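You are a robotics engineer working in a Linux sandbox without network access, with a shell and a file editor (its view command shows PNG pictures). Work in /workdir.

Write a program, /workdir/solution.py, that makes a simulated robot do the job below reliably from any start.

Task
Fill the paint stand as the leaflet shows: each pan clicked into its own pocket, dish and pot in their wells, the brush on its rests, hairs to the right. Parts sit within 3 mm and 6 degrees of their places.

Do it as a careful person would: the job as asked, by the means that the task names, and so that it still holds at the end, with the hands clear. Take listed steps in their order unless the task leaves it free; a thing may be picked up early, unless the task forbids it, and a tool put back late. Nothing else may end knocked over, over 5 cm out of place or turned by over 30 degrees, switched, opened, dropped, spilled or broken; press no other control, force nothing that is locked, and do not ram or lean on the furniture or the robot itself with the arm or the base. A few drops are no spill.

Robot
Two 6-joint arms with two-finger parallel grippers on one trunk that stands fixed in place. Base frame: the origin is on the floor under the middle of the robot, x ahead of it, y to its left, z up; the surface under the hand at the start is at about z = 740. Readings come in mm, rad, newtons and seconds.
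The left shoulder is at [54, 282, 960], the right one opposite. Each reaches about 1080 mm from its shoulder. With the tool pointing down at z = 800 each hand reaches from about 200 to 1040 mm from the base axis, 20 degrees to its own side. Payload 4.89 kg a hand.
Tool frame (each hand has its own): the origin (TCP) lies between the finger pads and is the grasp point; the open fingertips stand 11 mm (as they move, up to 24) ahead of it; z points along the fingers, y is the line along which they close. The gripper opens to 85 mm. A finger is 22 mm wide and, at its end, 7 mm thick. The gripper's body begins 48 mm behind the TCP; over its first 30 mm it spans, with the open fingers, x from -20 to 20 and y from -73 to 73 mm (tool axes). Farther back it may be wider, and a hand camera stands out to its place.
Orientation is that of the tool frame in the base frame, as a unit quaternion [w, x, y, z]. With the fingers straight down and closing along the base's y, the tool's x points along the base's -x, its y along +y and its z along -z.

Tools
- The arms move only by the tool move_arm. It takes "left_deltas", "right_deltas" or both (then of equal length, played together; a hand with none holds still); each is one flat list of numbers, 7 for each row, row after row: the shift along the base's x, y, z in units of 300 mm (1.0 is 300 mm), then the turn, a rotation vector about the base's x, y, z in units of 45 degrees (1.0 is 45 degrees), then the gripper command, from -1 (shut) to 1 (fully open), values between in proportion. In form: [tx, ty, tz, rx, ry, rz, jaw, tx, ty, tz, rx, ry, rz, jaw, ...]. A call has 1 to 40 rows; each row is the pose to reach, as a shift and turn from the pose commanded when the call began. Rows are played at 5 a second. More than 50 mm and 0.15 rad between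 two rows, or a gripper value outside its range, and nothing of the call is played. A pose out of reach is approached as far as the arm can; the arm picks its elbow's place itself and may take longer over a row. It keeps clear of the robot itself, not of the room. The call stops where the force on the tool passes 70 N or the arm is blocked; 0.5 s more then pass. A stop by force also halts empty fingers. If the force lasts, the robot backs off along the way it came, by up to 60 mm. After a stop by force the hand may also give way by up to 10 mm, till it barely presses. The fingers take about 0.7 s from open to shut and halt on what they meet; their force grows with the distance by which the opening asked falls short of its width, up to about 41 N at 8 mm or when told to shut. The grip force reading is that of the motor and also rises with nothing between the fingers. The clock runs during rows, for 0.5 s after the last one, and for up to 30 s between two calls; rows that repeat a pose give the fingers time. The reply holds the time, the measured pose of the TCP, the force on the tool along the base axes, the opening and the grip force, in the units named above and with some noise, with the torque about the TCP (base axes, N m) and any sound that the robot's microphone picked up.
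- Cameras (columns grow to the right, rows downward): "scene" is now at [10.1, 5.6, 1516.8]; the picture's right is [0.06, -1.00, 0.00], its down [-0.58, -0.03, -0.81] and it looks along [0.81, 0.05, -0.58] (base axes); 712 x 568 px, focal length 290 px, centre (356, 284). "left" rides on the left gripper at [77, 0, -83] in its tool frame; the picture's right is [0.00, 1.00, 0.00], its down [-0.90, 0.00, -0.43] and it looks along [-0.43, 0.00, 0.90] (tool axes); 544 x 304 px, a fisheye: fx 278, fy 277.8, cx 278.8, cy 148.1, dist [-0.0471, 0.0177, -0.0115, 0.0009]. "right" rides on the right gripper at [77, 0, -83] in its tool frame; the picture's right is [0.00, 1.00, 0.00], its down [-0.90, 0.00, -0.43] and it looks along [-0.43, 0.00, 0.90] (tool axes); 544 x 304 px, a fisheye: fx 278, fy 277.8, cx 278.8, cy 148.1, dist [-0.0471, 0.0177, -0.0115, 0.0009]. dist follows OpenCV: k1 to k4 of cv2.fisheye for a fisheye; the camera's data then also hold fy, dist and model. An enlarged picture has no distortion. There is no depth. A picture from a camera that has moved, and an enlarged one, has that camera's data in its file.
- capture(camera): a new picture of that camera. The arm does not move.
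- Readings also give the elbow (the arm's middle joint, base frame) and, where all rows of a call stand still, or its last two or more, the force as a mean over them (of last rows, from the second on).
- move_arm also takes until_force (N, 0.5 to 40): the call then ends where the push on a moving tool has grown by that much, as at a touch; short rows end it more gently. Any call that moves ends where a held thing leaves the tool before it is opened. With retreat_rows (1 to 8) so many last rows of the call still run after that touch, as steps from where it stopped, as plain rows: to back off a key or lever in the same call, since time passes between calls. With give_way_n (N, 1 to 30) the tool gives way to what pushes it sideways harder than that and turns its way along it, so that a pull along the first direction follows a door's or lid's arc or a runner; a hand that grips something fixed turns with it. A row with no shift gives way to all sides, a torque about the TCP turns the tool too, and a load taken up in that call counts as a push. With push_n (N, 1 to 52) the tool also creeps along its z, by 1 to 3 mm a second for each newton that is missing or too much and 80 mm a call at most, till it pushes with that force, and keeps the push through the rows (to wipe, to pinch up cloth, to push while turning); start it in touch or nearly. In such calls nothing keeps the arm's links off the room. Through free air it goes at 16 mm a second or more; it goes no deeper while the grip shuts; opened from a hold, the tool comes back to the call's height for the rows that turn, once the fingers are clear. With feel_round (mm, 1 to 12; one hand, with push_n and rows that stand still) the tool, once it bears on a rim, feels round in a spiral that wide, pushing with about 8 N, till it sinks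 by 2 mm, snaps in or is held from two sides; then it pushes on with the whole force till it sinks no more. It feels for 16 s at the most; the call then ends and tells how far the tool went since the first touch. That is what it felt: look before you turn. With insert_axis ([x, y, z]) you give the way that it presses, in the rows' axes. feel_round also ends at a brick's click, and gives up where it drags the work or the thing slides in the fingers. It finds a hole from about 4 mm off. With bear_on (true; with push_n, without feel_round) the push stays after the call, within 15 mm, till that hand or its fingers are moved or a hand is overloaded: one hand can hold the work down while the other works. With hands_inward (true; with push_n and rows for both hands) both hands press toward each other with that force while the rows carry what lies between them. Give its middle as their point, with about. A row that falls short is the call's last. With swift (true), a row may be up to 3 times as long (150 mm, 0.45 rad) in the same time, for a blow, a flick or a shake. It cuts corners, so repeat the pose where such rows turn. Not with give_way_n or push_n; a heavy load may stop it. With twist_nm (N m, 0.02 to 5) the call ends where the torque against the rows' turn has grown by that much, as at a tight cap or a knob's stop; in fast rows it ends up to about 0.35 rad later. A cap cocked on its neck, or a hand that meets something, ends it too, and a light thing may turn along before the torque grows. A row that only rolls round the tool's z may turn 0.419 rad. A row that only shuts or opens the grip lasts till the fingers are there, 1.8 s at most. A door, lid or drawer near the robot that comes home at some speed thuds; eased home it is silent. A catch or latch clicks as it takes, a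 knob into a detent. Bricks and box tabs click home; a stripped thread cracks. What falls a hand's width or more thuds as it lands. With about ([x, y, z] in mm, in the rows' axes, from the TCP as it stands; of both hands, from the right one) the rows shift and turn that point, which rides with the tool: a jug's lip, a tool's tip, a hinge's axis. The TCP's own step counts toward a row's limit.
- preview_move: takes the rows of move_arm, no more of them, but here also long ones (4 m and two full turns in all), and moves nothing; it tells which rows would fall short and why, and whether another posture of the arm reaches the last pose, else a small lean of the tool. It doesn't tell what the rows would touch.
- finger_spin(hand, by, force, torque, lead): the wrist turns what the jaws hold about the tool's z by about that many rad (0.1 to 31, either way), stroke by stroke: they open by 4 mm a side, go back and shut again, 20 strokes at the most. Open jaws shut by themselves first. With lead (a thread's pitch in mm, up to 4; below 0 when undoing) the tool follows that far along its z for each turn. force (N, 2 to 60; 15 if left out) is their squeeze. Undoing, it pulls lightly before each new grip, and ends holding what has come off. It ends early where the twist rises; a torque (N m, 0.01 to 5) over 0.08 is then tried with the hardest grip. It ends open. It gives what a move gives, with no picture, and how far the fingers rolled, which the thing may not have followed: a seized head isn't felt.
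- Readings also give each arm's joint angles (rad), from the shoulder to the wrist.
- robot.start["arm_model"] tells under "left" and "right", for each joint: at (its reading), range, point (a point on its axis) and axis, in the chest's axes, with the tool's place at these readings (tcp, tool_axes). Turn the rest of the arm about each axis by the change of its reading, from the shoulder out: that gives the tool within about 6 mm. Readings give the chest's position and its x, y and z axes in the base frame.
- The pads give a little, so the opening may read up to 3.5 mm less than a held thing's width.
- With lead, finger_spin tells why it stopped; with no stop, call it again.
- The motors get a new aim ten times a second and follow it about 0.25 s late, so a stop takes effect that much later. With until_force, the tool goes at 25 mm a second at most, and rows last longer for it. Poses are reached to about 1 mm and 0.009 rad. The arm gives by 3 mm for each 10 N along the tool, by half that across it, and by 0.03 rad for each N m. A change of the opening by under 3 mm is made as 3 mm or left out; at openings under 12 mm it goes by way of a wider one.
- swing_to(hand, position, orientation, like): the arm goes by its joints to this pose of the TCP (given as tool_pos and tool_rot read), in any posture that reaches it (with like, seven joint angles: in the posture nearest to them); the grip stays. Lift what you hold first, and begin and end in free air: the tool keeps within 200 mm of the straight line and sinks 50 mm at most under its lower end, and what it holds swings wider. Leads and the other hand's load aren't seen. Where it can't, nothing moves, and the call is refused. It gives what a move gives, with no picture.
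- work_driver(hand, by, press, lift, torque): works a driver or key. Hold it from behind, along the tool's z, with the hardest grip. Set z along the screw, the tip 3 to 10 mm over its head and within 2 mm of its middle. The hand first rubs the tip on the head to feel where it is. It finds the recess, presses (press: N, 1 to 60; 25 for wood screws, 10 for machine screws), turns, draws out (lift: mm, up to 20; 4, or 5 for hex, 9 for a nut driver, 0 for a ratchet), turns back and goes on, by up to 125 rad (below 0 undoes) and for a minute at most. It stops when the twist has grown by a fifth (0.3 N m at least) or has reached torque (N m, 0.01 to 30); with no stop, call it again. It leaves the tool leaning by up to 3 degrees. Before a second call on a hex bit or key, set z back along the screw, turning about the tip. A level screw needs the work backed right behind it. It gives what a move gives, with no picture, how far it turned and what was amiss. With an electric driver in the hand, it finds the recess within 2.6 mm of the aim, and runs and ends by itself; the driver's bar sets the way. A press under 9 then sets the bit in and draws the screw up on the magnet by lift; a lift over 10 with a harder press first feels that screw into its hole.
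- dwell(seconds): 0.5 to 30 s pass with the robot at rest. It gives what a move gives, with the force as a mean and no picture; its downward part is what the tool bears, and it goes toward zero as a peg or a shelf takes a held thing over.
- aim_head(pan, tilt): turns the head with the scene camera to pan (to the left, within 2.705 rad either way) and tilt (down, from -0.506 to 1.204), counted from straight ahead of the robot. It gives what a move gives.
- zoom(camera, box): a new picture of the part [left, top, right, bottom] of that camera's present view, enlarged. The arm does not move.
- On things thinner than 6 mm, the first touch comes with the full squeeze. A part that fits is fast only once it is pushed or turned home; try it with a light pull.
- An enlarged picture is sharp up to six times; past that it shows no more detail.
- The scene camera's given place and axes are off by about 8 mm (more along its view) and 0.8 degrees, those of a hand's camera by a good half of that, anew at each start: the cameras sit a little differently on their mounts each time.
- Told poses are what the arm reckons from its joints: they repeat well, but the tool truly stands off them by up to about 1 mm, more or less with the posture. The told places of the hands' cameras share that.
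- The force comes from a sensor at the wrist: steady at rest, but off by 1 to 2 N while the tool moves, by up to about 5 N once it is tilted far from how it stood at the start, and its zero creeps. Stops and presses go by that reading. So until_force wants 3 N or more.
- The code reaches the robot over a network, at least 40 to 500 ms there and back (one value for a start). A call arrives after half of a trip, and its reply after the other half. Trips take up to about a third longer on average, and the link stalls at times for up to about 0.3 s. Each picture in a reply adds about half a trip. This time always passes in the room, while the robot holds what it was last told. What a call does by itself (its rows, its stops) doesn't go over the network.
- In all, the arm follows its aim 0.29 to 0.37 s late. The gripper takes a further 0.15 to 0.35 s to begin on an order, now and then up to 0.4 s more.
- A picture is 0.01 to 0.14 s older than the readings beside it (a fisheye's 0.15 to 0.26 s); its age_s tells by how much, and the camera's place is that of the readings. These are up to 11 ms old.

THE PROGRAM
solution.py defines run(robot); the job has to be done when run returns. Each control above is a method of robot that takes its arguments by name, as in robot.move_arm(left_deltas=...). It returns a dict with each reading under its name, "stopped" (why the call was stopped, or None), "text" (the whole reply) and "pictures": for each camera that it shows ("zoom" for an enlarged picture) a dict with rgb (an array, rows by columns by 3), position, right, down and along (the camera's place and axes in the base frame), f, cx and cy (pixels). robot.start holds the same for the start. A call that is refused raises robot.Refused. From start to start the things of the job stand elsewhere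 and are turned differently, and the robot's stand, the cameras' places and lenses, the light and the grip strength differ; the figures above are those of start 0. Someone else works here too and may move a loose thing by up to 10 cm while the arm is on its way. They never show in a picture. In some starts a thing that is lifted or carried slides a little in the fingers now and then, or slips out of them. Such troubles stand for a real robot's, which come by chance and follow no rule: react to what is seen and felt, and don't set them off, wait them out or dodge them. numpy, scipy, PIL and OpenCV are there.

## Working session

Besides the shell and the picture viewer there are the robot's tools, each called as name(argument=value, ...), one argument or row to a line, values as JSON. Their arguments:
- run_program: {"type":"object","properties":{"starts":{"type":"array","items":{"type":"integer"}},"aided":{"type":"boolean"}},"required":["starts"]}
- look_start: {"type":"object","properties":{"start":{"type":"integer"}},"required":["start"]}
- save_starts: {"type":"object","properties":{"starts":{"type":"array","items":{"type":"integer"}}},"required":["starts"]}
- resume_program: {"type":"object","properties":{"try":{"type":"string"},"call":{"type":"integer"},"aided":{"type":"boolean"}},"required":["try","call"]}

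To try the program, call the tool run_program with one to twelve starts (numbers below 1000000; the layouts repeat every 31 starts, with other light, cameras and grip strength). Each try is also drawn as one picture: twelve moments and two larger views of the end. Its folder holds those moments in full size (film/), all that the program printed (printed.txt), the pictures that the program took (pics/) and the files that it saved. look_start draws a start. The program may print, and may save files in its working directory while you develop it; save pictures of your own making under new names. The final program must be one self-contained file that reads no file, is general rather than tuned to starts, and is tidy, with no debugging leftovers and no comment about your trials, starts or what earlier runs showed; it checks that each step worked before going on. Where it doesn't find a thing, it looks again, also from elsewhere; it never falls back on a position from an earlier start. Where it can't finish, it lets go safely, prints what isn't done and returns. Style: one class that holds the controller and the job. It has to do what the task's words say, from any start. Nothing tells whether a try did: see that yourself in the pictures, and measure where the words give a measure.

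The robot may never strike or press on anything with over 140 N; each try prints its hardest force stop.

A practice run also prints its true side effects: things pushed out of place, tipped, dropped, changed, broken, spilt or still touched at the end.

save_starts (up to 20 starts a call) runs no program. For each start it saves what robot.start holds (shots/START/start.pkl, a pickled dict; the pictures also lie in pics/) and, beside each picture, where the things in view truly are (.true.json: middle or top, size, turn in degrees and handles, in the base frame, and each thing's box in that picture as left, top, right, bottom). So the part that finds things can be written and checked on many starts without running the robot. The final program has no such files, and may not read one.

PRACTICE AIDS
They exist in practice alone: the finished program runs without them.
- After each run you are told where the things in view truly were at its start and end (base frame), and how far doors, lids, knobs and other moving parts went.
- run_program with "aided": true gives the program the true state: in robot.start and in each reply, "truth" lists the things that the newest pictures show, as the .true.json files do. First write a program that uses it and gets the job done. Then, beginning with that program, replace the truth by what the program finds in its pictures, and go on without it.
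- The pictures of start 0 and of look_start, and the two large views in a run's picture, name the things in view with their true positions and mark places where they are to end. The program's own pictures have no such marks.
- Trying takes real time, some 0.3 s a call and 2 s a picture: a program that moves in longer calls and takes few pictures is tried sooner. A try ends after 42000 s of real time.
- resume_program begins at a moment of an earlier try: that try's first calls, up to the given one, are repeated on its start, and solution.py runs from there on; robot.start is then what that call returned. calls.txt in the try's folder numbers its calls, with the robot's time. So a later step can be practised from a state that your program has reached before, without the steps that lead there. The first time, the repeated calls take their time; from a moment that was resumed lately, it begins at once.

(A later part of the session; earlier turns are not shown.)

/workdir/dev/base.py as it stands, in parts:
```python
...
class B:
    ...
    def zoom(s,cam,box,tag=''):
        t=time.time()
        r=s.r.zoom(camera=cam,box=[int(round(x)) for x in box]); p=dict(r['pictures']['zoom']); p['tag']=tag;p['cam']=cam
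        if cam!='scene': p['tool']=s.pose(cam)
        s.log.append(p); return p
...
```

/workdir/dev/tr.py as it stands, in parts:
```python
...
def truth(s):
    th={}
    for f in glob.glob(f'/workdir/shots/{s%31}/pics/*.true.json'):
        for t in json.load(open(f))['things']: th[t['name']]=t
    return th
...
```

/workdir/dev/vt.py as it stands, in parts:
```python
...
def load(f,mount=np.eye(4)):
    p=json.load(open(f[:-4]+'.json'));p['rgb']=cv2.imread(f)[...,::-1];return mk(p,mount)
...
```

```bash
cd /workdir && sed -n 341,700p dev/p2.py; cat dev/hook.py; cat dev/vt.py; cat dev/ed.py; cat dev/tr.py
```

```text
        """The least distance of the open fingers from the parts, all but one."""
        points = apply(tool, np.vstack(finger_slices(opening, -1) + finger_slices(opening, 1)))
        return min([box_distance(points, pose, PARTS[name].body).min()
                    for name, pose in self.parts().items() if name != but], default=99)

    def plan_grip(self, name, spurned):
        """The best grip on a part. Only a proper one will do to put it in;
        any other serves to move it to where it can be gripped properly."""
        part, pose = PARTS[name], self.seen[name]
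        top = part.body[:, 2].max()
        base = flat(*apply(pose, (0, 0, top)) - (0, 0, top), yaw_of(pose))
        ways = [(turn, part.width, slide, tips, 0) for turn, slide, tips in
                product(part.turns if name == "pot" else (0, np.pi), part.slides, part.tips)]
        if name in PAINTS:
            ways += [(k * np.pi / 2, (30, 19)[k % 2], slide * (1, 1.7)[k % 2], tips, 8 + tips)
                     for k, slide, tips in product(range(4), (0, 5, -5, 9, -9), (4, 10))]
        room = free_room(self.bare)
        grips = []
        for turn, width, slide, tips, cost in ways:
            hold = base @ (flat(slide, 0, tips, turn) if width == part.width
                           else flat(yaw=turn) @ flat(slide, 0, tips))
            tool, lean = self.leaned(part.hand, hold, width)
            opening = width + (6 if name in PAINTS else 11)
            gap = self.clearance(tool, opening, name)
            if name != "brush" and hold[2, 3] < self.table + TRAY_RIM - 1:
                ends = np.vstack([finger_slices(opening, side)[0] for side in (-1, 1)])
                gap = min(gap, np.abs(map_value(room, apply(tool, ends)) + 4).min() - 4)
            rolls = [abs(self.posture(part.hand, tool).roll),
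                     abs(self.posture(part.hand, self.seat_for(name, inverse(tool) @ base)
                                      @ inverse(base) @ tool).roll)]
            proper = cost == 0 and lean == 0 and tilt_of(pose) < 0.12
            cost += (0.1 * abs(slide - part.slides[0]) + 0.2 * abs(tips - part.tips[0]) + 40 * lean
                     + 12 * max(0, 1.5 - gap) + max(rolls) + 200 * max(0, max(rolls) - 2.7)
                     + 25 * sum(norm(offset(tool, other)[:3]) < 3
                                and abs(tool[:3, 1] @ other[:3, 1]) > 0.95 for other in spurned))
            grips.append(SimpleNamespace(tool=tool, width=width, opening=opening, proper=proper, cost=cost))
        best = min(grips, key=lambda grip: grip.cost)
        if np.isinf(best.cost):
            raise RuntimeError("it lies out of reach")
        return best

    def seat_for(self, name, held):
        """The part's place in the stand, of its like turns the easiest for the wrist."""
        part = PARTS[name]
        return min((self.stand @ part.seat @ flat(yaw=turn) for turn in part.turns),
                   key=lambda seat: abs(self.posture(part.hand, seat @ inverse(held)).roll))

    # ------------------------------------------------------------ handling a part

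    def sight(self, name, spurned):
        """Hover over a part until it is seen where it was expected. Gives the grip for it."""
        part = PARTS[name]
        size = norm(part.body[:, :2]).max()
        for _ in range(5):
            if name not in self.seen:
                self.search(name)
            grip = self.plan_grip(name, spurned)
            expected = self.seen.pop(name)
            above = raised(grip.tool, max(45, self.table + TRAVEL + 20 - grip.tool[2, 3]))
            self.travel(part.hand, self.within_reach(part.hand, above), grip.opening)
            for radius in (size + 40, 170):
                view = self.look(part.hand, expected[:3, 3], radius)
                if name in self.note_parts(view, [name], expected[2, 3]):
                    shift, turn = mismatch(name, expected, self.seen[name])
                    if norm(shift) < 12 and turn < 0.25:
                        return self.plan_grip(name, spurned)
                    break
        raise RuntimeError("it is not where it was seen")

    def pick(self, name, grip):
        """Take hold of a part, after a last look from just above it."""
        part, pose = PARTS[name], self.seen[name]
        hand = part.hand
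        depth = apply(pose, part.body)[:, 2].max() - (grip.tool[2, 3] - tip_length(grip.width))
        self.travel(hand, raised(grip.tool, depth + 8), grip.opening)
        fresh = self.measure_part(name, pose)
        if fresh is None:
            raise RuntimeError("it has moved")
        tool = flat(*mismatch(name, pose, fresh)[0]) @ grip.tool
        self.seen[name] = fresh
        if self.lower(hand, tool):
            if self.tool(hand)[2, 3] - tool[2, 3] > depth - 3:
                raise RuntimeError("the fingers met something")
            self.move(hand, raised(self.tool(hand), 1))
        if abs(self.set_fingers(hand, 0) - grip.width) > 4:
            self.set_fingers(hand, grip.opening)
            raise RuntimeError("the fingers missed it")
        self.holding, self.held = name, flat(y=-offset(self.tool(hand), fresh)[1]) @ inverse(self.tool(hand)) @ fresh

    def measure_part(self, name, pose):
        """The exact pose of a part that is close before the hand's camera, or None."""
        part = PARTS[name]
        view = self.look(part.hand, apply(pose, (0, 0, part.body[:, 2].max())),
                         1.15 * norm(part.body[:, :2]).max() + 8)
        fresh, score = fit(view, name, pose, spread_of(view, name, pose), 3, self.fingers())
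        if score < 0.75:
            fresh = find_parts(view, name, pose[2, 3], self.fingers()).get(name)
        if fresh is None:
            return None
        return min((fresh @ flat(yaw=turn) for turn in part.turns),
                   key=lambda like: norm(offset(pose, like)[3:]))

    def carry(self, name, target):
        """Carry the held part to a pose, no higher than what lies on the way demands."""
        part = PARTS[name]
        start = self.tool(part.hand) @ self.held
        stations = [target]
        if norm(target[:2, 3] - start[:2, 3]) > 6 or abs(wrap(yaw_of(target) - yaw_of(start))) > 0.15:
            way = np.linspace(start[:3, 3], target[:3, 3], 40)
            things = [(self.stand, body) for body in [STAND_BODY] + RESTS]
            things += [(pose, PARTS[other].body) for other, pose in self.parts().items() if other != name]
            height = self.table + (TRAY_RIM if name in PAINTS else TRAY_RESTS)
            for pose, body in things:
                way[:, 2] = apply(pose, body)[:, 2].max()
                if box_distance(way, pose, body).min() < norm(part.body[:, :2]).max() + 30:
                    height = max(height, way[0, 2])
            height += 8 - part.body[:, 2].min()
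            stations = [raised(start, max(0, height - start[2, 3])),
                        raised(target, max(0, height - target[2, 3])), target]
        for station in stations:
            self.go(part.hand, self.within_reach(part.hand, station @ inverse(self.held)), step=22)

    def release(self, name):
        hand = PARTS[name].hand
        self.seen[name] = self.tool(hand) @ self.held
        self.holding = None
        self.set_fingers(hand, self.readings[f"{hand}_grip_width"] + 7)
        self.go(hand, self.within_reach(hand, raised(self.tool(hand), 30)), step=12)

    def set_aside(self, name):
        """Put the held part down at the nearest place with room all round it."""
        part = PARTS[name]
        pose = self.tool(part.hand) @ self.held
        cells = grid_at(self.table + 10)
        room = free_room(self.bare)
        away = norm(GRID - pose[:2, 3])
        if name in PAINTS:
            room = np.where(away < 90, np.abs(room + 4) - 4, room)      # in its tray will do, too
        room = np.minimum(room, box_distance(cells, self.stand, STAND_BODY))
        for other, place in self.parts().items():
            if other != name:
                room = np.minimum(room, box_distance(cells, place, PARTS[other].body))
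        cost = (away + 30 * np.maximum(0, norm(part.body[:, :2]).max() + 14 - room)
                + 30 * np.maximum(0, self.distance(part.hand, GRID) - FAR_REACH + 10))
        cell = np.unravel_index(cost.argmin(), cost.shape)
        target = flat(*GRID[cell], self.table - part.body[:, 2].min(), yaw_of(pose))
        self.carry(name, raised(target, 10))
        self.check_hold(part.hand, self.lower(part.hand, raised(target, -6) @ inverse(self.held)))
        self.release(name)

    def insert(self, name):
        """Line the held part up over its place by sight, lower it in and let go."""
        part = PARTS[name]
        hand = part.hand
        seat = inverse(self.stand) @ self.seat_for(name, self.held)
        high, low = WELL_DEPTH + 16, WELL_DEPTH + 4
        height = high
        for _ in range(8):
            if self.distance(hand, (self.stand @ seat)[:3, 3]) > FAR_REACH + 10:
                break
            self.carry(name, raised(self.stand @ seat, height))
            if not self.measure_stand(hand, (self.stand @ seat)[:3, 3]):
                height = high
                continue
            pose = self.measure_part(name, self.tool(hand) @ self.held)
            if pose is None:
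                self.check_hold(hand, True)
                break
            self.held = inverse(self.tool(hand)) @ pose
            if tilt_of(DOWN @ self.held) > 0.2:
                break
            shift, turn = mismatch(name, pose, self.stand @ seat)
            if height == high or norm(shift[:2]) > 1.5 or turn > 0.04:
                height = low
                continue
            goal = self.stand @ seat @ inverse(self.held)
            self.move(hand, raised(goal, WELL_DEPTH + 1.5), settle=0)
            self.lower(hand, raised(goal, -5))
            self.check_hold(hand)
            if self.tool(hand)[2, 3] - goal[2, 3] < WELL_DEPTH - 1.8:
                self.release(name)
                return
        self.set_aside(name)
        raise RuntimeError("it could not be lined up with its place")

    def sits(self, name):
        """Whether a part just seen from above is in its place."""
        part = PARTS[name]
        if box_distance(self.seen[name][:3, 3], self.stand, STAND_BODY) > 20:
            return False
        self.measure_stand(part.hand, self.seen[name][:3, 3])
        shift, turn = mismatch(name, self.stand @ part.seat, self.seen[name])
        if name in PAINTS:
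            return norm(shift[:2]) < 2 and shift[2] < 3.3 and turn < 0.15
        return norm(shift) < 1.8 and turn < 0.06

    def click(self, name, snaps):
        """Press on a pan that sits in its pocket until it is heard to snap home."""
        hand, opening = PARTS[name].hand, 14
        seat = self.seat_for(name, DOWN)
        tool = raised(seat, 13 + tip_length(opening)) @ DOWN
        if self.snaps == snaps:
            self.travel(hand, raised(tool, 7), opening)
            if self.lower(hand, raised(tool, -4)):
                for force in (30, 40, 50):
                    if self.snaps == snaps:
                        self.move(hand, settle=7, push_n=force, give_way_n=3)
            self.go(hand, raised(self.tool(hand), 30), step=10)
        if self.snaps == snaps:
            raise RuntimeError("it did not click")

    def fit_part(self, name):
        """Get one part into its place, trying again after a mishap."""
        hand = PARTS[name].hand
        snaps, spurned = self.snaps, []
        for _ in range(10):
            try:
                self.draw_stand_near()
                self.park("left" if hand == "right" else "right")
                grip = self.sight(name, spurned)
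                if self.sits(name):
                    if name in PAINTS:
                        self.click(name, snaps)
                    self.done.append(name)
                    del self.seen[name]
                    return
                spurned.append(grip.tool)
                self.pick(name, grip)
                spurned.pop()
                if grip.proper:
                    self.insert(name)
                else:
                    self.set_aside(name)
            except (RuntimeError, self.robot.Refused) as trouble:
                print(f"{name}: {trouble}")
                self.let_go(hand)

    def let_go(self, hand):
        """Put down what the hand holds and lift it clear, as far as that can be done."""
        for step in (lambda: self.holding and self.set_aside(self.holding),
                     lambda: self.holding and self.release(self.holding),
                     lambda: self.rise(hand, TRAVEL)):
            try:
                step()
            except (RuntimeError, self.robot.Refused) as trouble:
                print(f"while letting go: {trouble}")

    # ------------------------------------------------------------ moving the stand

    def crowding(self, shifts):
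        """For each straight shift of the stand, by how much it would come too near other things."""
        room = free_room(self.bare)
        outline = apply(self.stand, rectangle_edges(0, 0, 250, 144, 0, 14, False, corner=0)[:, 0])
        way = shifts[:, None, None] * np.linspace(0, 1, 16)[:, None, None]
        gaps = map_value(room, outline[:, :2] + way).min(2)
        return np.maximum(0, min(15, gaps[0, 0]) - gaps).max(1)

    def slide_stand(self, goal):
        """Pinch the stand and slide it over the table to a pose, or as near as an arm reaches."""
        holds = []
        for hand, (place, width, name), turn in product(SIDES, STAND_HOLDS, (0, np.pi)):
            tool, lean = self.leaned(hand, self.stand @ place @ flat(yaw=turn), width)
            if (name is None or name in self.done) and self.clearance(tool, width + 8, name) > 1:
                hold = inverse(self.stand) @ tool
                ends = [self.posture(hand, stand @ hold) for stand in (self.stand, goal)]
                cost = (300 * lean + max(0, ends[1].stretch - LONGEST_STRETCH) + 0.1 * norm(place[:2, 3])
                        + 0.1 * max(end.stretch for end in ends) + max(abs(end.roll) for end in ends))
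                holds.append((cost, hand, hold, width))
        cost, hand, hold, width = min(holds, key=lambda option: option[0])
        if np.isinf(cost):
            raise RuntimeError("the stand is out of reach")
        self.travel(hand, self.within_reach(hand, raised(self.stand @ hold, 65)), width + 8)
        for height in (65, 14):
            self.go(hand, self.within_reach(hand, raised(self.stand @ hold, height)))
            if not self.measure_stand(hand, apply(self.stand, (*hold[:2, 3], 0))):
                raise RuntimeError("the stand has moved")
        self.lower(hand, self.stand @ hold)
        try:
            if abs(self.set_fingers(hand, 0) - width) > 4:
                raise RuntimeError("the fingers missed the stand")
            start = self.tool(hand)
            slide = flat(*goal[:2, 3], self.stand[2, 3], yaw_of(goal)) @ inverse(levelled(self.stand))
            self.move(hand, self.within_reach(hand, slide @ start), step=5, until_force=15)
            self.stand = self.tool(hand) @ inverse(start) @ self.stand
        finally:
            self.set_fingers(hand, width + 8)
            self.go(hand, self.within_reach(hand, raised(self.tool(hand), 20)), step=10)
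            self.rise(hand, TRAVEL)
        self.survey()

    def draw_stand_near(self):
        """Slide the stand to where the arms reach all places that are still to be filled."""
        def farthest(shifts):
            return np.max([self.distance(part.hand, (self.stand @ part.seat)[:2, 3] + shifts)
                           for name, part in PARTS.items() if name not in self.done], 0)

        for _ in range(3):
            if farthest(np.zeros(2)) <= FAR_REACH:
                return
            self.survey()
            if self.home is None:
                self.home = self.stand
            shifts = box(np.arange(-350, 1, 10), np.arange(-160, 161, 10), (0,))[:, :2]
            cost = (np.maximum(0, farthest(shifts) - EASY_REACH) + 0.1 * norm(shifts)
                    + 5 * np.maximum(0, farthest(shifts) - FAR_REACH + 10) + 8 * self.crowding(shifts))
            self.slide_stand(flat(*shifts[cost.argmin()]) @ self.stand)
        if farthest(np.zeros(2)) > FAR_REACH:
            raise RuntimeError("the stand could not be drawn within reach")

    def put_stand_back(self):
        for _ in range(3):
            try:
                self.survey()
                if self.home is None or norm(self.home[:2, 3] - self.stand[:2, 3]) < 35:
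                    return
                aside = box(np.arange(-24, 25, 4), np.arange(-24, 25, 4), (0,))[:, :2]
                cost = norm(aside) + 3 * self.crowding(self.home[:2, 3] - self.stand[:2, 3] + aside)
                self.slide_stand(flat(*aside[cost.argmin()]) @ self.home)
            except (RuntimeError, self.robot.Refused) as trouble:
                print(f"putting the stand back: {trouble}")

    # ------------------------------------------------------------ the job

    def run(self):
        try:
            self.calibrate()
            self.survey()
            for name in PARTS:
                self.fit_part(name)
            self.put_stand_back()
            for hand in SIDES:
                self.park(hand)
        except (RuntimeError, self.robot.Refused) as trouble:
            print(f"Stopping: {trouble}")
            for hand in SIDES:
                self.let_go(hand)
        missing = [name for name in PARTS if name not in self.done]
        print("Not done: " + ", ".join(missing) if missing else "The stand is filled.")


def run(robot):
    PaintStandJob(robot).run()


# ---- dev logging
np.set_printoptions(precision=2,suppress=True,linewidth=200)
def _d(P): return 'None' if P is None else f"{P[:3,3]} y{np.degrees(yaw_of(P)):.1f} t{np.degrees(tilt_of(P)):.1f}"
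def _s(x):
    if isinstance(x,np.ndarray) and x.shape==(4,4): return _d(x if x[2,2]>0 else x@DOWN)
    if isinstance(x,SimpleNamespace): return 'view' if hasattr(x,'rgb') else ' '.join(f'{k}={_s(v)}' for k,v in vars(x).items())
    if isinstance(x,float): return f'{x:.2f}'
    if isinstance(x,list) and x and not isinstance(x[0],str): return f'[{len(x)}]'
    return str(x)
_J=PaintStandJob; _st=SimpleNamespace(n=0,depth=0,job=None,snap={})
import pickle,copy
def _wrap(name):
    f=getattr(_J,name)
    def g(self,*a,**k):
        if name in('fit_part','put_stand_back','sight','insert','slide_stand','review'):
            _st.snap[(_st.n,name)]=copy.deepcopy({k:v for k,v in vars(self).items() if k not in('robot','readings','lenses')}); pickle.dump(_st.snap,open('state.pkl','wb'))
        print('.'*_st.depth+f"> {name}({', '.join(map(_s,a))}) #{_st.n} t{self.readings['t']}"); _st.depth+=1
        try: r=f(self,*a,**k)
        finally: _st.depth-=1
        x=''
        if name in('calibrate_hand',): x=f"mount {offset(np.eye(4),self.mounts[a[0]])*[1,1,1,1e3,1e3,1e3]} table {self.table:.2f}"
        if name=='calibrate': x=f"mount {offset(np.eye(4),self.mounts['scene'])*[1,1,1,1e3,1e3,1e3]}"
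        if name in('calibrate_hand','measure_stand','find_stand'): x+=' stand '+_d(self.stand)
        if name=='survey':
            x='; '.join(f"{n.split()[0]} {P[:3,3].round()} {np.degrees(yaw_of(P)):.0f}" for n,P in self.seen.items()); cv2.imwrite(f'bare{_st.n:03d}.png',self.bare[::-1,::-1].astype(np.uint8)*255)
        if name=='sight': x=' seen '+_d(self.seen[a[0]])
        if name=='sits' and a[0] in self.seen:
            m=mismatch(a[0],self.stand@PARTS[a[0]].seat,self.seen[a[0]]);x=f'SITS {a[0]} {m[0]@self.stand[:3,:3]} {np.degrees(m[1]):.1f}' if norm(m[0])<30 else ''
        if name=='measure_part' and r is not None: x=f' delta {offset(a[1],r)*[1,1,1,57.3,57.3,57.3]}'
        if r is not None or x: print('.'*_st.depth+f"< {name} {_s(r) if r is not None else ''} {x}")
        return r
    setattr(_J,name,g)
for _n in 'calibrate calibrate_hand survey search find_stand measure_stand measure_part sight pick insert sits click fit_part set_aside slide_stand put_stand_back release review right_up'.split():
    if hasattr(_J,_n): _wrap(_n)
_call=_J.call
def _c(self,control,**k):
    r=_call(self,control,**k); _st.n+=1
    if control=='move_arm':
        h='left' if 'left_deltas' in k else 'right'
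        ex={a[:24]:str(b)[:60] for a,b in r.items() if a not in self.robot.start and 'allow' not in a and 'mean' not in a and 'by as much' not in str(b)}
        if len(k)>1 or ex or r['stopped']: print('.'*_st.depth+f"  #{_st.n} {h}",{a:b for a,b in k.items() if 'deltas' not in a},r[h+'_tool_pos'],'F',r[h+'_contact_force'],'w',r[h+'_grip_width'],'STOP' if r['stopped'] else '',ex or '')
    elif 'heard' in r: print('heard in',control,r['heard'])
    return r
_J.call=_c
_fit=fit
def fit(view,name,*a,**k):
    r=_fit(view,name,*a,**k)
    if name=='stand' and r[1]<.9: print(f'   stand score {r[1]:.2f} #{_st.n}')
    return r
def run(robot):
    try: PaintStandJob(robot).run()
    except Exception:
        import traceback; print(traceback.format_exc()[-1500:]); raise
    print(' '*2500)
import json,time,pickle,glob
from p1 import *
from tr import truth
np.set_printoptions(precision=2,suppress=True,linewidth=170)
def mk(p,mount=np.eye(4)):
    P=np.eye(4);P[:3,:3]=Rotation.from_matrix(np.c_[p['right'],p['down'],p['along']]).as_matrix();P[:3,3]=p['position']
    return SimpleNamespace(rgb=cv2.GaussianBlur(p['rgb'].astype(np.float32),(0,0),.6),pose=P@mount,f=p['f'],centre=np.array([p['cx'],p['cy']])-.5)
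def load(f,mount=np.eye(4)):
    p=json.load(open(f[:-4]+'.json'));p['rgb']=cv2.imread(f)[...,::-1];return mk(p,mount)
def d(P): return f"{P[:3,3]} yaw {np.degrees(yaw_of(P)):.1f} tilt {np.degrees(tilt_of(P)):.1f}"
def overlay(v,name,P,size=500,pad=15):
    e=edges_of(name,apply(inverse(P),v.pose[:3,3]));u=project(v,apply(P,e[:,0]));c=(u.max(0)+u.min(0))/2;k=size/((u.max(0)-u.min(0)).max()+2*pad)
    A=np.array([[k,0,size/2-k*c[0]],[0,k,size/2-k*c[1]]]);im=cv2.warpAffine(v.rgb,A,(size,size),flags=cv2.INTER_CUBIC).clip(0,255).astype(np.uint8)
    for q in u*k+A[:,2]: cv2.circle(im,(int(round(q[0])),int(round(q[1]))),1,(0,255,0),-1)
    return im[...,::-1]
def sheet(ims,cols,f='a.png'):
    ims=list(ims)+[ims[0]*0]*(-len(ims)%cols);cv2.imwrite(f,np.vstack([np.hstack(ims[i:i+cols]) for i in range(0,len(ims),cols)]))
class F:
    def __init__(s,f): s.f=f; s.s=open(f).read()
    def rep(s,a,b):
        assert s.s.count(a)==1,(s.s.count(a),a)
        s.s=s.s.replace(a,b); s.save()
    def between(s,a,b,new):
        i=s.s.index(a);j=s.s.index(b,i);s.s=s.s[:i]+new+s.s[j:]; s.save()
    def save(s): open(s.f,'w').write(s.s)
import pickle,json,glob,numpy as np
def truth(s):
    th={}
    for f in glob.glob(f'/workdir/shots/{s%31}/pics/*.true.json'):
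        for t in json.load(open(f))['things']: th[t['name']]=t
    return th
def rot(a): return np.array([[np.cos(a),-np.sin(a)],[np.sin(a),np.cos(a)]])
```

```bash
cd /workdir && head -70 runs/010_start0/printed.txt | cut -c1-260; ls runs/010_start0 | head -20; ls runs/010_start0/pics | head -40 | tr '\n' ' '; cd dev; python3 -c "
from tr import *
for k,v in truth(0).items(): print(k,{a:b for a,b in v.items() if a not in ('name','box')})"
```

```text
> calibrate() #0 t0.0
.> survey() #2 t1.2
..> find_stand() #2 t1.2
..< find_stand   stand [841.54 -50.75 750.75] y-86.9 t0.6
.< survey  dish [862. -75. 744.] 3; pot [ 860. -393.  744.] 157; brush [ 750. -334.  759.] -94; orange [788. 332. 744.] 96; pink [738. 201. 744.] -157; green [812. 274. 744.] 100; red [892. 237. 744.] -97; brown [901. 293. 744.] -105; purple [764. 261. 744.] -
.  #13 right {'until_force': 5} [599.8, -199.6, 764.0] F [0.5, -0.4, 0.3] w 14.7 STOP 
.> calibrate_hand(right) #13 t16.3
   stand score 0.11 #16
.< calibrate_hand  mount [-0.36 -3.78 -5.9  -6.12  6.09 -5.54] table 740.10 stand [852.76 -34.59 757.1 ] y-85.9 t0.0
.  #24 left {'until_force': 5} [600.0, 200.1, 764.3] F [-0.3, 0.9, 1.3] w 15.5 STOP 
.> calibrate_hand(left) #24 t41.9
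.< calibrate_hand  mount [ 15.59   1.99  -5.96  -3.23 -58.31 117.01] table 740.40 stand [850.82 -39.39 757.4 ] y-93.5 t0.0
.> find_stand() #32 t59.2
   stand score 0.34 #33
.< find_stand   stand [841.4  -50.77 750.81] y-86.9 t0.6
< calibrate  mount [-101.41  -12.19    9.62    6.6    75.83   87.26]
> survey() #33 t59.2
.> find_stand() #33 t59.2
.< find_stand   stand [851.   -39.28 757.31] y-93.6 t0.0
< survey  pink [786. 224. 744.] -164; dish [876. -68. 744.] 177; pot [ 833. -384.  744.] 150; brush [ 730. -312.  759.] -101; orange [852. 351. 744.] -91; green [869. 289. 744.] 94; red [945. 243. 744.] -104; brown [962. 298. 744.] -112; purple [819. 281. 744.
> fit_part(yellow pan) #39 t59.2
.> survey() #39 t59.2
..> find_stand() #39 t59.2
..< find_stand   stand [850.95 -39.29 757.35] y-93.6 t0.0
.< survey  pink [786. 224. 744.] -164; dish [876. -68. 744.] 176; pot [ 833. -384.  744.] 146; brush [ 730. -312.  759.] -101; orange [852. 351. 744.] -91; green [869. 289. 744.] 94; red [945. 243. 744.] -104; brown [962. 298. 744.] -112; purple [819. 281. 744
.> slide_stand([760.95  20.71 757.35] y-93.6 t0.0) #45 t59.2
..> measure_stand(left, [847.38  80.56 757.3 ]) #47 t70.2
   stand score 0.11 #48
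   stand score 0.14 #49
..< measure_stand False  stand [838.55 -34.13 757.29] y-93.6 t0.2
yellow pan: the stand has moved
.> survey() #49 t70.2
..> find_stand() #49 t70.2
..< find_stand   stand [850.93 -39.34 757.28] y-93.6 t0.0
.< survey  pink [786. 224. 744.] -164; dish [876. -68. 744.] 177; pot [ 833. -384.  744.] 152; brush [ 730. -313.  759.] -101; orange [852. 350. 744.] -91; green [869. 289. 744.] 94; red [945. 243. 744.] -104; brown [962. 298. 744.] -112; purple [819. 281. 744
.> slide_stand([760.93  20.66 757.28] y-93.6 t0.0) #57 t76.6
..> measure_stand(left, [847.35  80.51 757.25]) #59 t84.0
   stand score 0.21 #60
   stand score 0.38 #61
..< measure_stand False  stand [838.78 -34.   757.38] y-93.5 t0.1
yellow pan: the stand has moved
.> survey() #61 t84.0
..> find_stand() #61 t84.0
..< find_stand   stand [850.99 -39.39 757.32] y-93.6 t0.0
.< survey  pink [786. 224. 744.] -164; dish [876. -68. 744.] 177; pot [ 833. -384.  744.] 150; brush [ 730. -313.  759.] -101; orange [852. 350. 744.] -91; green [869. 289. 744.] 94; red [945. 243. 744.] -104; brown [962. 298. 744.] -112; purple [819. 281. 744
.> slide_stand([760.99  20.61 757.32] y-93.6 t0.0) #69 t90.4
..> measure_stand(left, [847.42  80.46 757.3 ]) #71 t97.9
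   stand score 0.09 #72
   stand score 0.16 #73
..< measure_stand False  stand [838.7  -33.91 757.34] y-93.5 t0.2
yellow pan: the stand has moved
.> survey() #73 t97.9
..> find_stand() #73 t97.9
..< find_stand   stand [851.02 -39.36 757.28] y-93.6 t0.0
.< survey  pink [786. 224. 744.] -164; dish [876. -68. 744.] 177; pot [ 833. -384.  744.] 150; brush [ 730. -313.  759.] -101; orange [852. 351. 744.] -91; green [869. 289. 744.] 94; red [945. 243. 744.] -104; brown [962. 298. 744.] -112; purple [819. 281. 744
.> slide_stand([761.02  20.64 757.28] y-93.6 t0.0) #81 t104.1
..> measure_stand(left, [847.47  80.49 757.24]) #83 t111.6
   stand score 0.15 #84
   stand score 0.10 #85
..< measure_stand False  stand [838.7  -34.05 757.38] y-93.5 t0.1
yellow pan: the stand has moved
.> survey() #86 t114.3
..> find_stand() #86 t114.3
..< find_stand   stand [851.03 -39.44 757.3 ] y-93.6 t0.0
.< survey  pink [786. 224. 744.] -164; dish [875. -68. 744.] 177; pot [ 833. -384.  744.] 150; brush [ 730. -313.  759.] -101; orange [852. 351. 744.] -91; green [869. 289. 744.] 94; red [945. 243. 744.] -104; brown [962. 298. 744.] -112; purple [819. 281. 744
.> slide_stand([761.03  20.56 757.3 ] y-93.6 t0.0) #94 t119.2
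..> measure_stand(left, [847.46  80.41 757.26]) #96 t126.5
   stand score 0.12 #97
   stand score 0.12 #98
..< measure_stand False  stand [838.89 -34.2  757.31] y-93.5 t0.2
bare010.png
bare039.png
bare045.png
bare057.png
bare069.png
bare081.png
bare094.png
bare1003.png
bare1015.png
bare1027.png
bare1039.png
bare1051.png
bare1063.png
bare107.png
bare1075.png
bare1087.png
bare1099.png
bare1111.png
bare1123.png
bare1135.png
000_left.json 000_left.png 000_right.json 000_right.png 000_scene.json 000_scene.png 002_scene.json 002_scene.png 005_zoom.json 005_zoom.png 006_zoom.json 006_zoom.png 008_zoom.json 008_zoom.png 009_zoom.json 009_zoom.png 010_zoom.json 010_zoom.png 011_zoom.json 011_zoom.png 019_zoom.json 019_zoom.png 022_zoom.json 022_zoom.png 024_zoom.json 024_zoom.png 034_zoom.json 034_zoom.png 036_zoom.json 036_zoom.png 039_zoom.json 039_zoom.png 041_zoom.json 041_zoom.png 042_zoom.json 042_zoom.png 044_zoom.json 044_zoom.png 045_zoom.json 045_zoom.png wooden paint stand {'centre': [852.0, -36.0, 754.0], 'size': [250.0, 144.0, 29.0], 'yaw': -86.0, 'tilt': 0, 'foot_top_z': [740.0, 769.0]}
enamel mixing dish {'centre': [879.0, -280.0, 753.0], 'size': [54.0, 80.0, 18.0], 'yaw': -90.0, 'tilt': 0, 'foot_top_z': [744.0, 762.0]}
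enamel water pot {'centre': [877.0, -380.0, 770.0], 'size': [46.0, 46.0, 52.0], 'yaw': -94.0, 'tilt': 0, 'foot_top_z': [744.0, 796.0]}
red mop brush {'centre': [766.0, -323.0, 759.0], 'size': [173.0, 10.0, 10.0], 'yaw': -94.0, 'tilt': 0, 'foot_top_z': [754.0, 764.0]}
yellow paint pan {'centre': [830.0, 185.0, 750.0], 'size': [19.0, 30.0, 13.0], 'yaw': -135.0, 'tilt': 0, 'foot_top_z': [744.0, 757.0]}
orange paint pan {'centre': [806.0, 351.0, 750.0], 'size': [19.0, 30.0, 13.0], 'yaw': 96.0, 'tilt': 0, 'foot_top_z': [744.0, 757.0]}
red paint pan {'centre': [911.0, 255.0, 750.0], 'size': [19.0, 30.0, 13.0], 'yaw': -97.0, 'tilt': 0, 'foot_top_z': [744.0, 757.0]}
pink paint pan {'centre': [755.0, 218.0, 750.0], 'size': [19.0, 30.0, 13.0], 'yaw': 23.0, 'tilt': 0, 'foot_top_z': [744.0, 757.0]}
green paint pan {'centre': [830.0, 292.0, 750.0], 'size': [19.0, 30.0, 13.0], 'yaw': 100.0, 'tilt': 0, 'foot_top_z': [744.0, 757.0]}
blue paint pan {'centre': [908.0, 186.0, 750.0], 'size': [19.0, 30.0, 13.0], 'yaw': 120.0, 'tilt': 0, 'foot_top_z': [744.0, 757.0]}
purple paint pan {'centre': [781.0, 278.0, 750.0], 'size': [19.0, 30.0, 13.0], 'yaw': -106.0, 'tilt': 0, 'foot_top_z': [744.0, 757.0]}
brown paint pan {'centre': [921.0, 313.0, 750.0], 'size': [19.0, 30.0, 13.0], 'yaw': -105.0, 'tilt': 0, 'foot_top_z': [744.0, 757.0]}
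paint pan tray {'centre': [846.0, 267.0, 746.0], 'size': [210.0, 230.0, 13.0], 'yaw': -100.0, 'tilt': 0, 'foot_top_z': [740.0, 753.0]}
yellow t-shirt {'centre': [829.0, 562.0, 778.0], 'corners': [[787.0, 656.0, 752.0], [725.0, 575.0, 757.0], [855.0, 453.0, 752.0], [941.0, 575.0, 746.0]], 'top_z': 866.0, 'own_corners': [[772.0, 566.0, 745.0], [810.0, 560.0, 745.0], [854.0, 466.0, 745.0], [782.0, 641.0, 745.0]], 'lies_open': 0.2, 'neck': [924.0, 555.0, 745.0]}
plywood shirt bin {'centre': [830.0, 555.0, 765.0], 'size': [236.0, 250.0, 50.0], 'yaw': -90.0, 'tilt': 0, 'foot_top_z': [740.0, 790.0]}
```

View /workdir/start0/pics/000_scene.png

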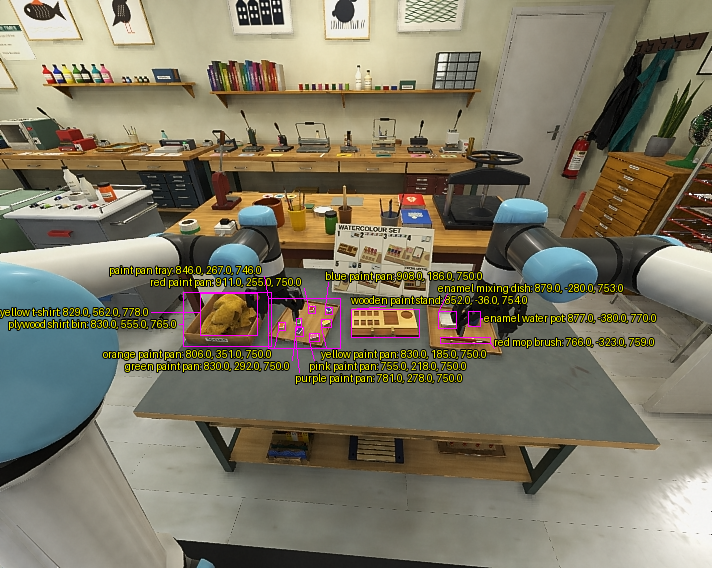

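```bash
cd /workdir && cat dev/mont.py; R=runs/010_start0; python3 -c "
import cv2,glob
for f in sorted(glob.glob('$R/pics/0[0-4]*zoom.png'))[:16]: print(f,cv2.imread(f).shape)"; python3 dev/mont.py dev/a.png 3 0.75 $R/pics/005_zoom.png $R/pics/006_zoom.png $R/pics/008_zoom.png $R/pics/009_zoom.png $R/pics/010_zoom.png $R/pics/011_zoom.png
```

```text
import sys,cv2,numpy as np
# usage: mont.py out cols scale files...
out,cols,sc=sys.argv[1],int(sys.argv[2]),float(sys.argv[3])
ims=[]
for f in sys.argv[4:]:
    im=cv2.imread(f); im=cv2.resize(im,None,fx=sc,fy=sc,interpolation=cv2.INTER_AREA if sc<1 else cv2.INTER_CUBIC)
    cv2.putText(im,'/'.join(f.replace('pics/','').split('/')[-2:]),(2,12),0,0.4,(0,255,255),1); ims.append(im)
h=max(i.shape[0] for i in ims);w=max(i.shape[1] for i in ims)
rows=(len(ims)+cols-1)//cols
o=np.zeros((rows*h,cols*w,3),np.uint8)
for k,i in enumerate(ims): o[k//cols*h:k//cols*h+i.shape[0],k%cols*w:k%cols*w+i.shape[1]]=i
cv2.imwrite(out,o)
runs/010_start0/pics/005_zoom.png (568, 712, 3)
runs/010_start0/pics/006_zoom.png (568, 712, 3)
runs/010_start0/pics/008_zoom.png (568, 712, 3)
runs/010_start0/pics/009_zoom.png (568, 712, 3)
runs/010_start0/pics/010_zoom.png (568, 712, 3)
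runs/010_start0/pics/011_zoom.png (568, 712, 3)
runs/010_start0/pics/019_zoom.png (544, 544, 3)
runs/010_start0/pics/022_zoom.png (544, 544, 3)
runs/010_start0/pics/024_zoom.png (544, 544, 3)
runs/010_start0/pics/034_zoom.png (544, 544, 3)
runs/010_start0/pics/036_zoom.png (544, 544, 3)
runs/010_start0/pics/039_zoom.png (544, 544, 3)
runs/010_start0/pics/041_zoom.png (568, 712, 3)
runs/010_start0/pics/042_zoom.png (568, 712, 3)
runs/010_start0/pics/044_zoom.png (568, 712, 3)
runs/010_start0/pics/045_zoom.png (568, 712, 3)
```

View /workdir/dev/a.png

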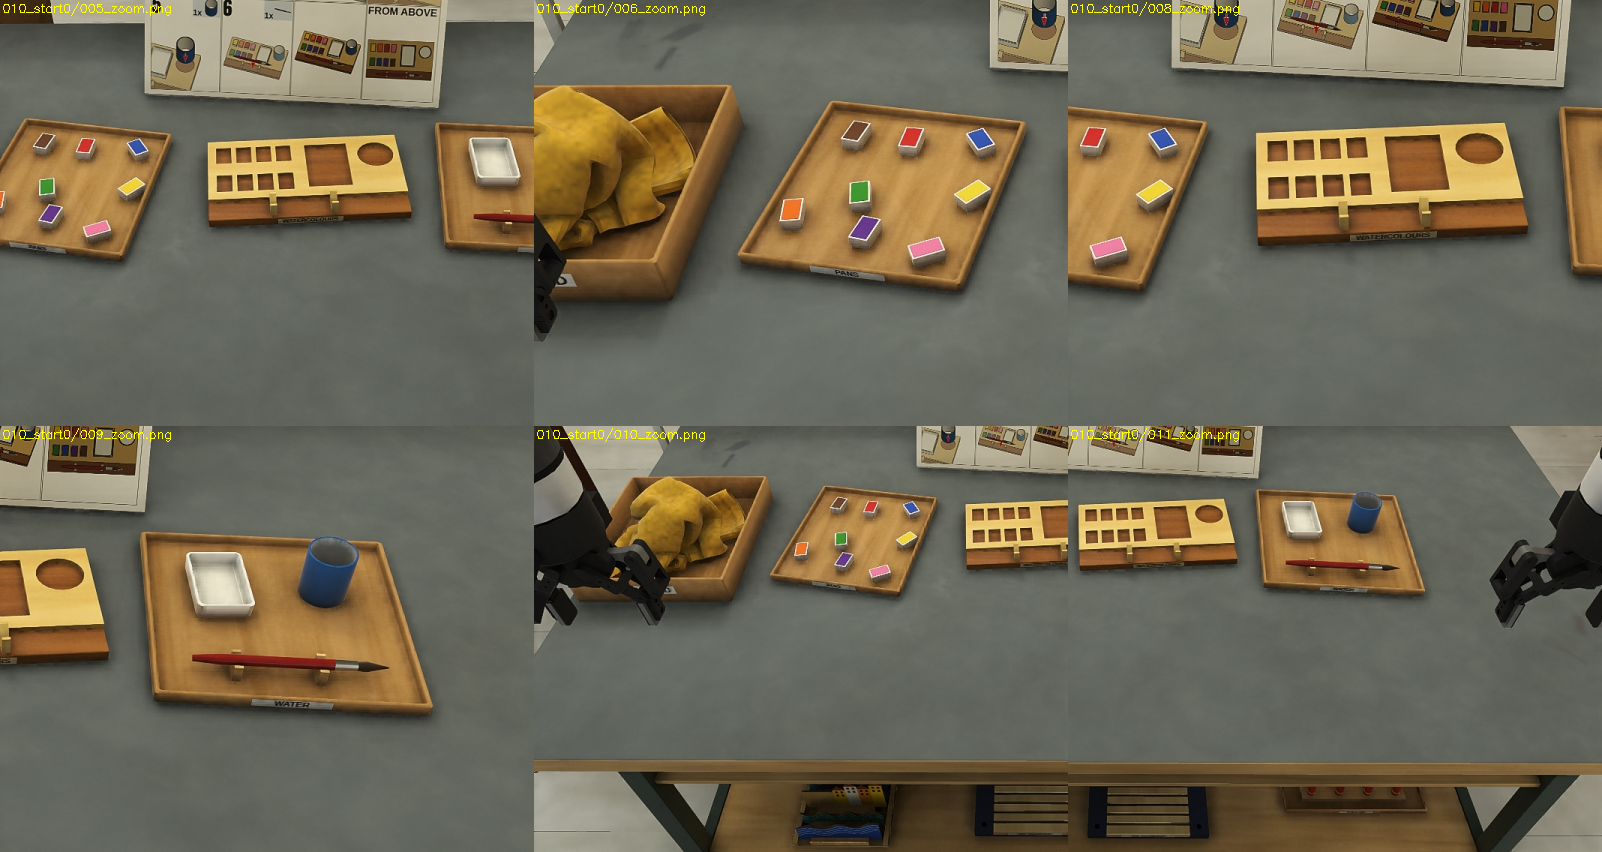

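View /workdir/runs/010_start0/bare010.png

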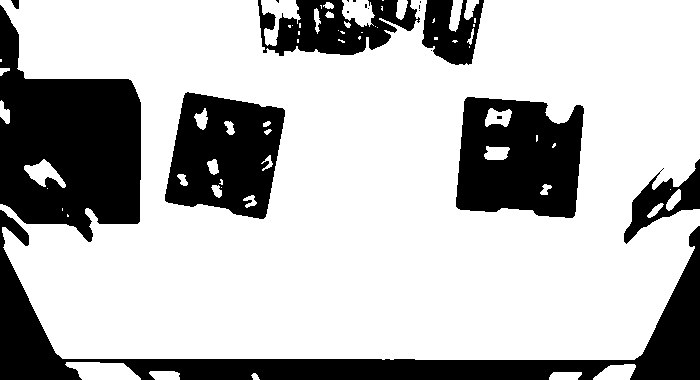

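```bash
cd /workdir && R=runs/010_start0; python3 dev/mont.py dev/a.png 3 0.7 $R/pics/0{19,22,24,34,36,39}_zoom.png; for n in 19 22 24 34 36 39; do python3 -c "
import json;p=json.load(open('$R/pics/0${n}_zoom.json'));print(p['position'],p['along'],p['f'])"; done; rm -f $R/bare[1-9]*.png; du -sh runs; df -h /workdir | tail -1
```

```text
[826.8, 39.8, 993.5] [0.0698, -0.4209, -0.9045] 402.7
[763.9, -65.9, 993.3] [0.4141, 0.1279, -0.9012] 399.5
[892.7, -119.9, 993.4] [-0.1845, 0.395, -0.9] 399.3
[870.8, 61.4, 993.2] [-0.2067, -0.3749, -0.9037] 385.3
[740.3, 13.4, 993.1] [0.4024, -0.1571, -0.9018] 422.8
[803.3, -111.8, 993.1] [0.1011, 0.4191, -0.9023] 385.1
623M	runs
/dev/vda        252G  2.1G   80G   3% /
```

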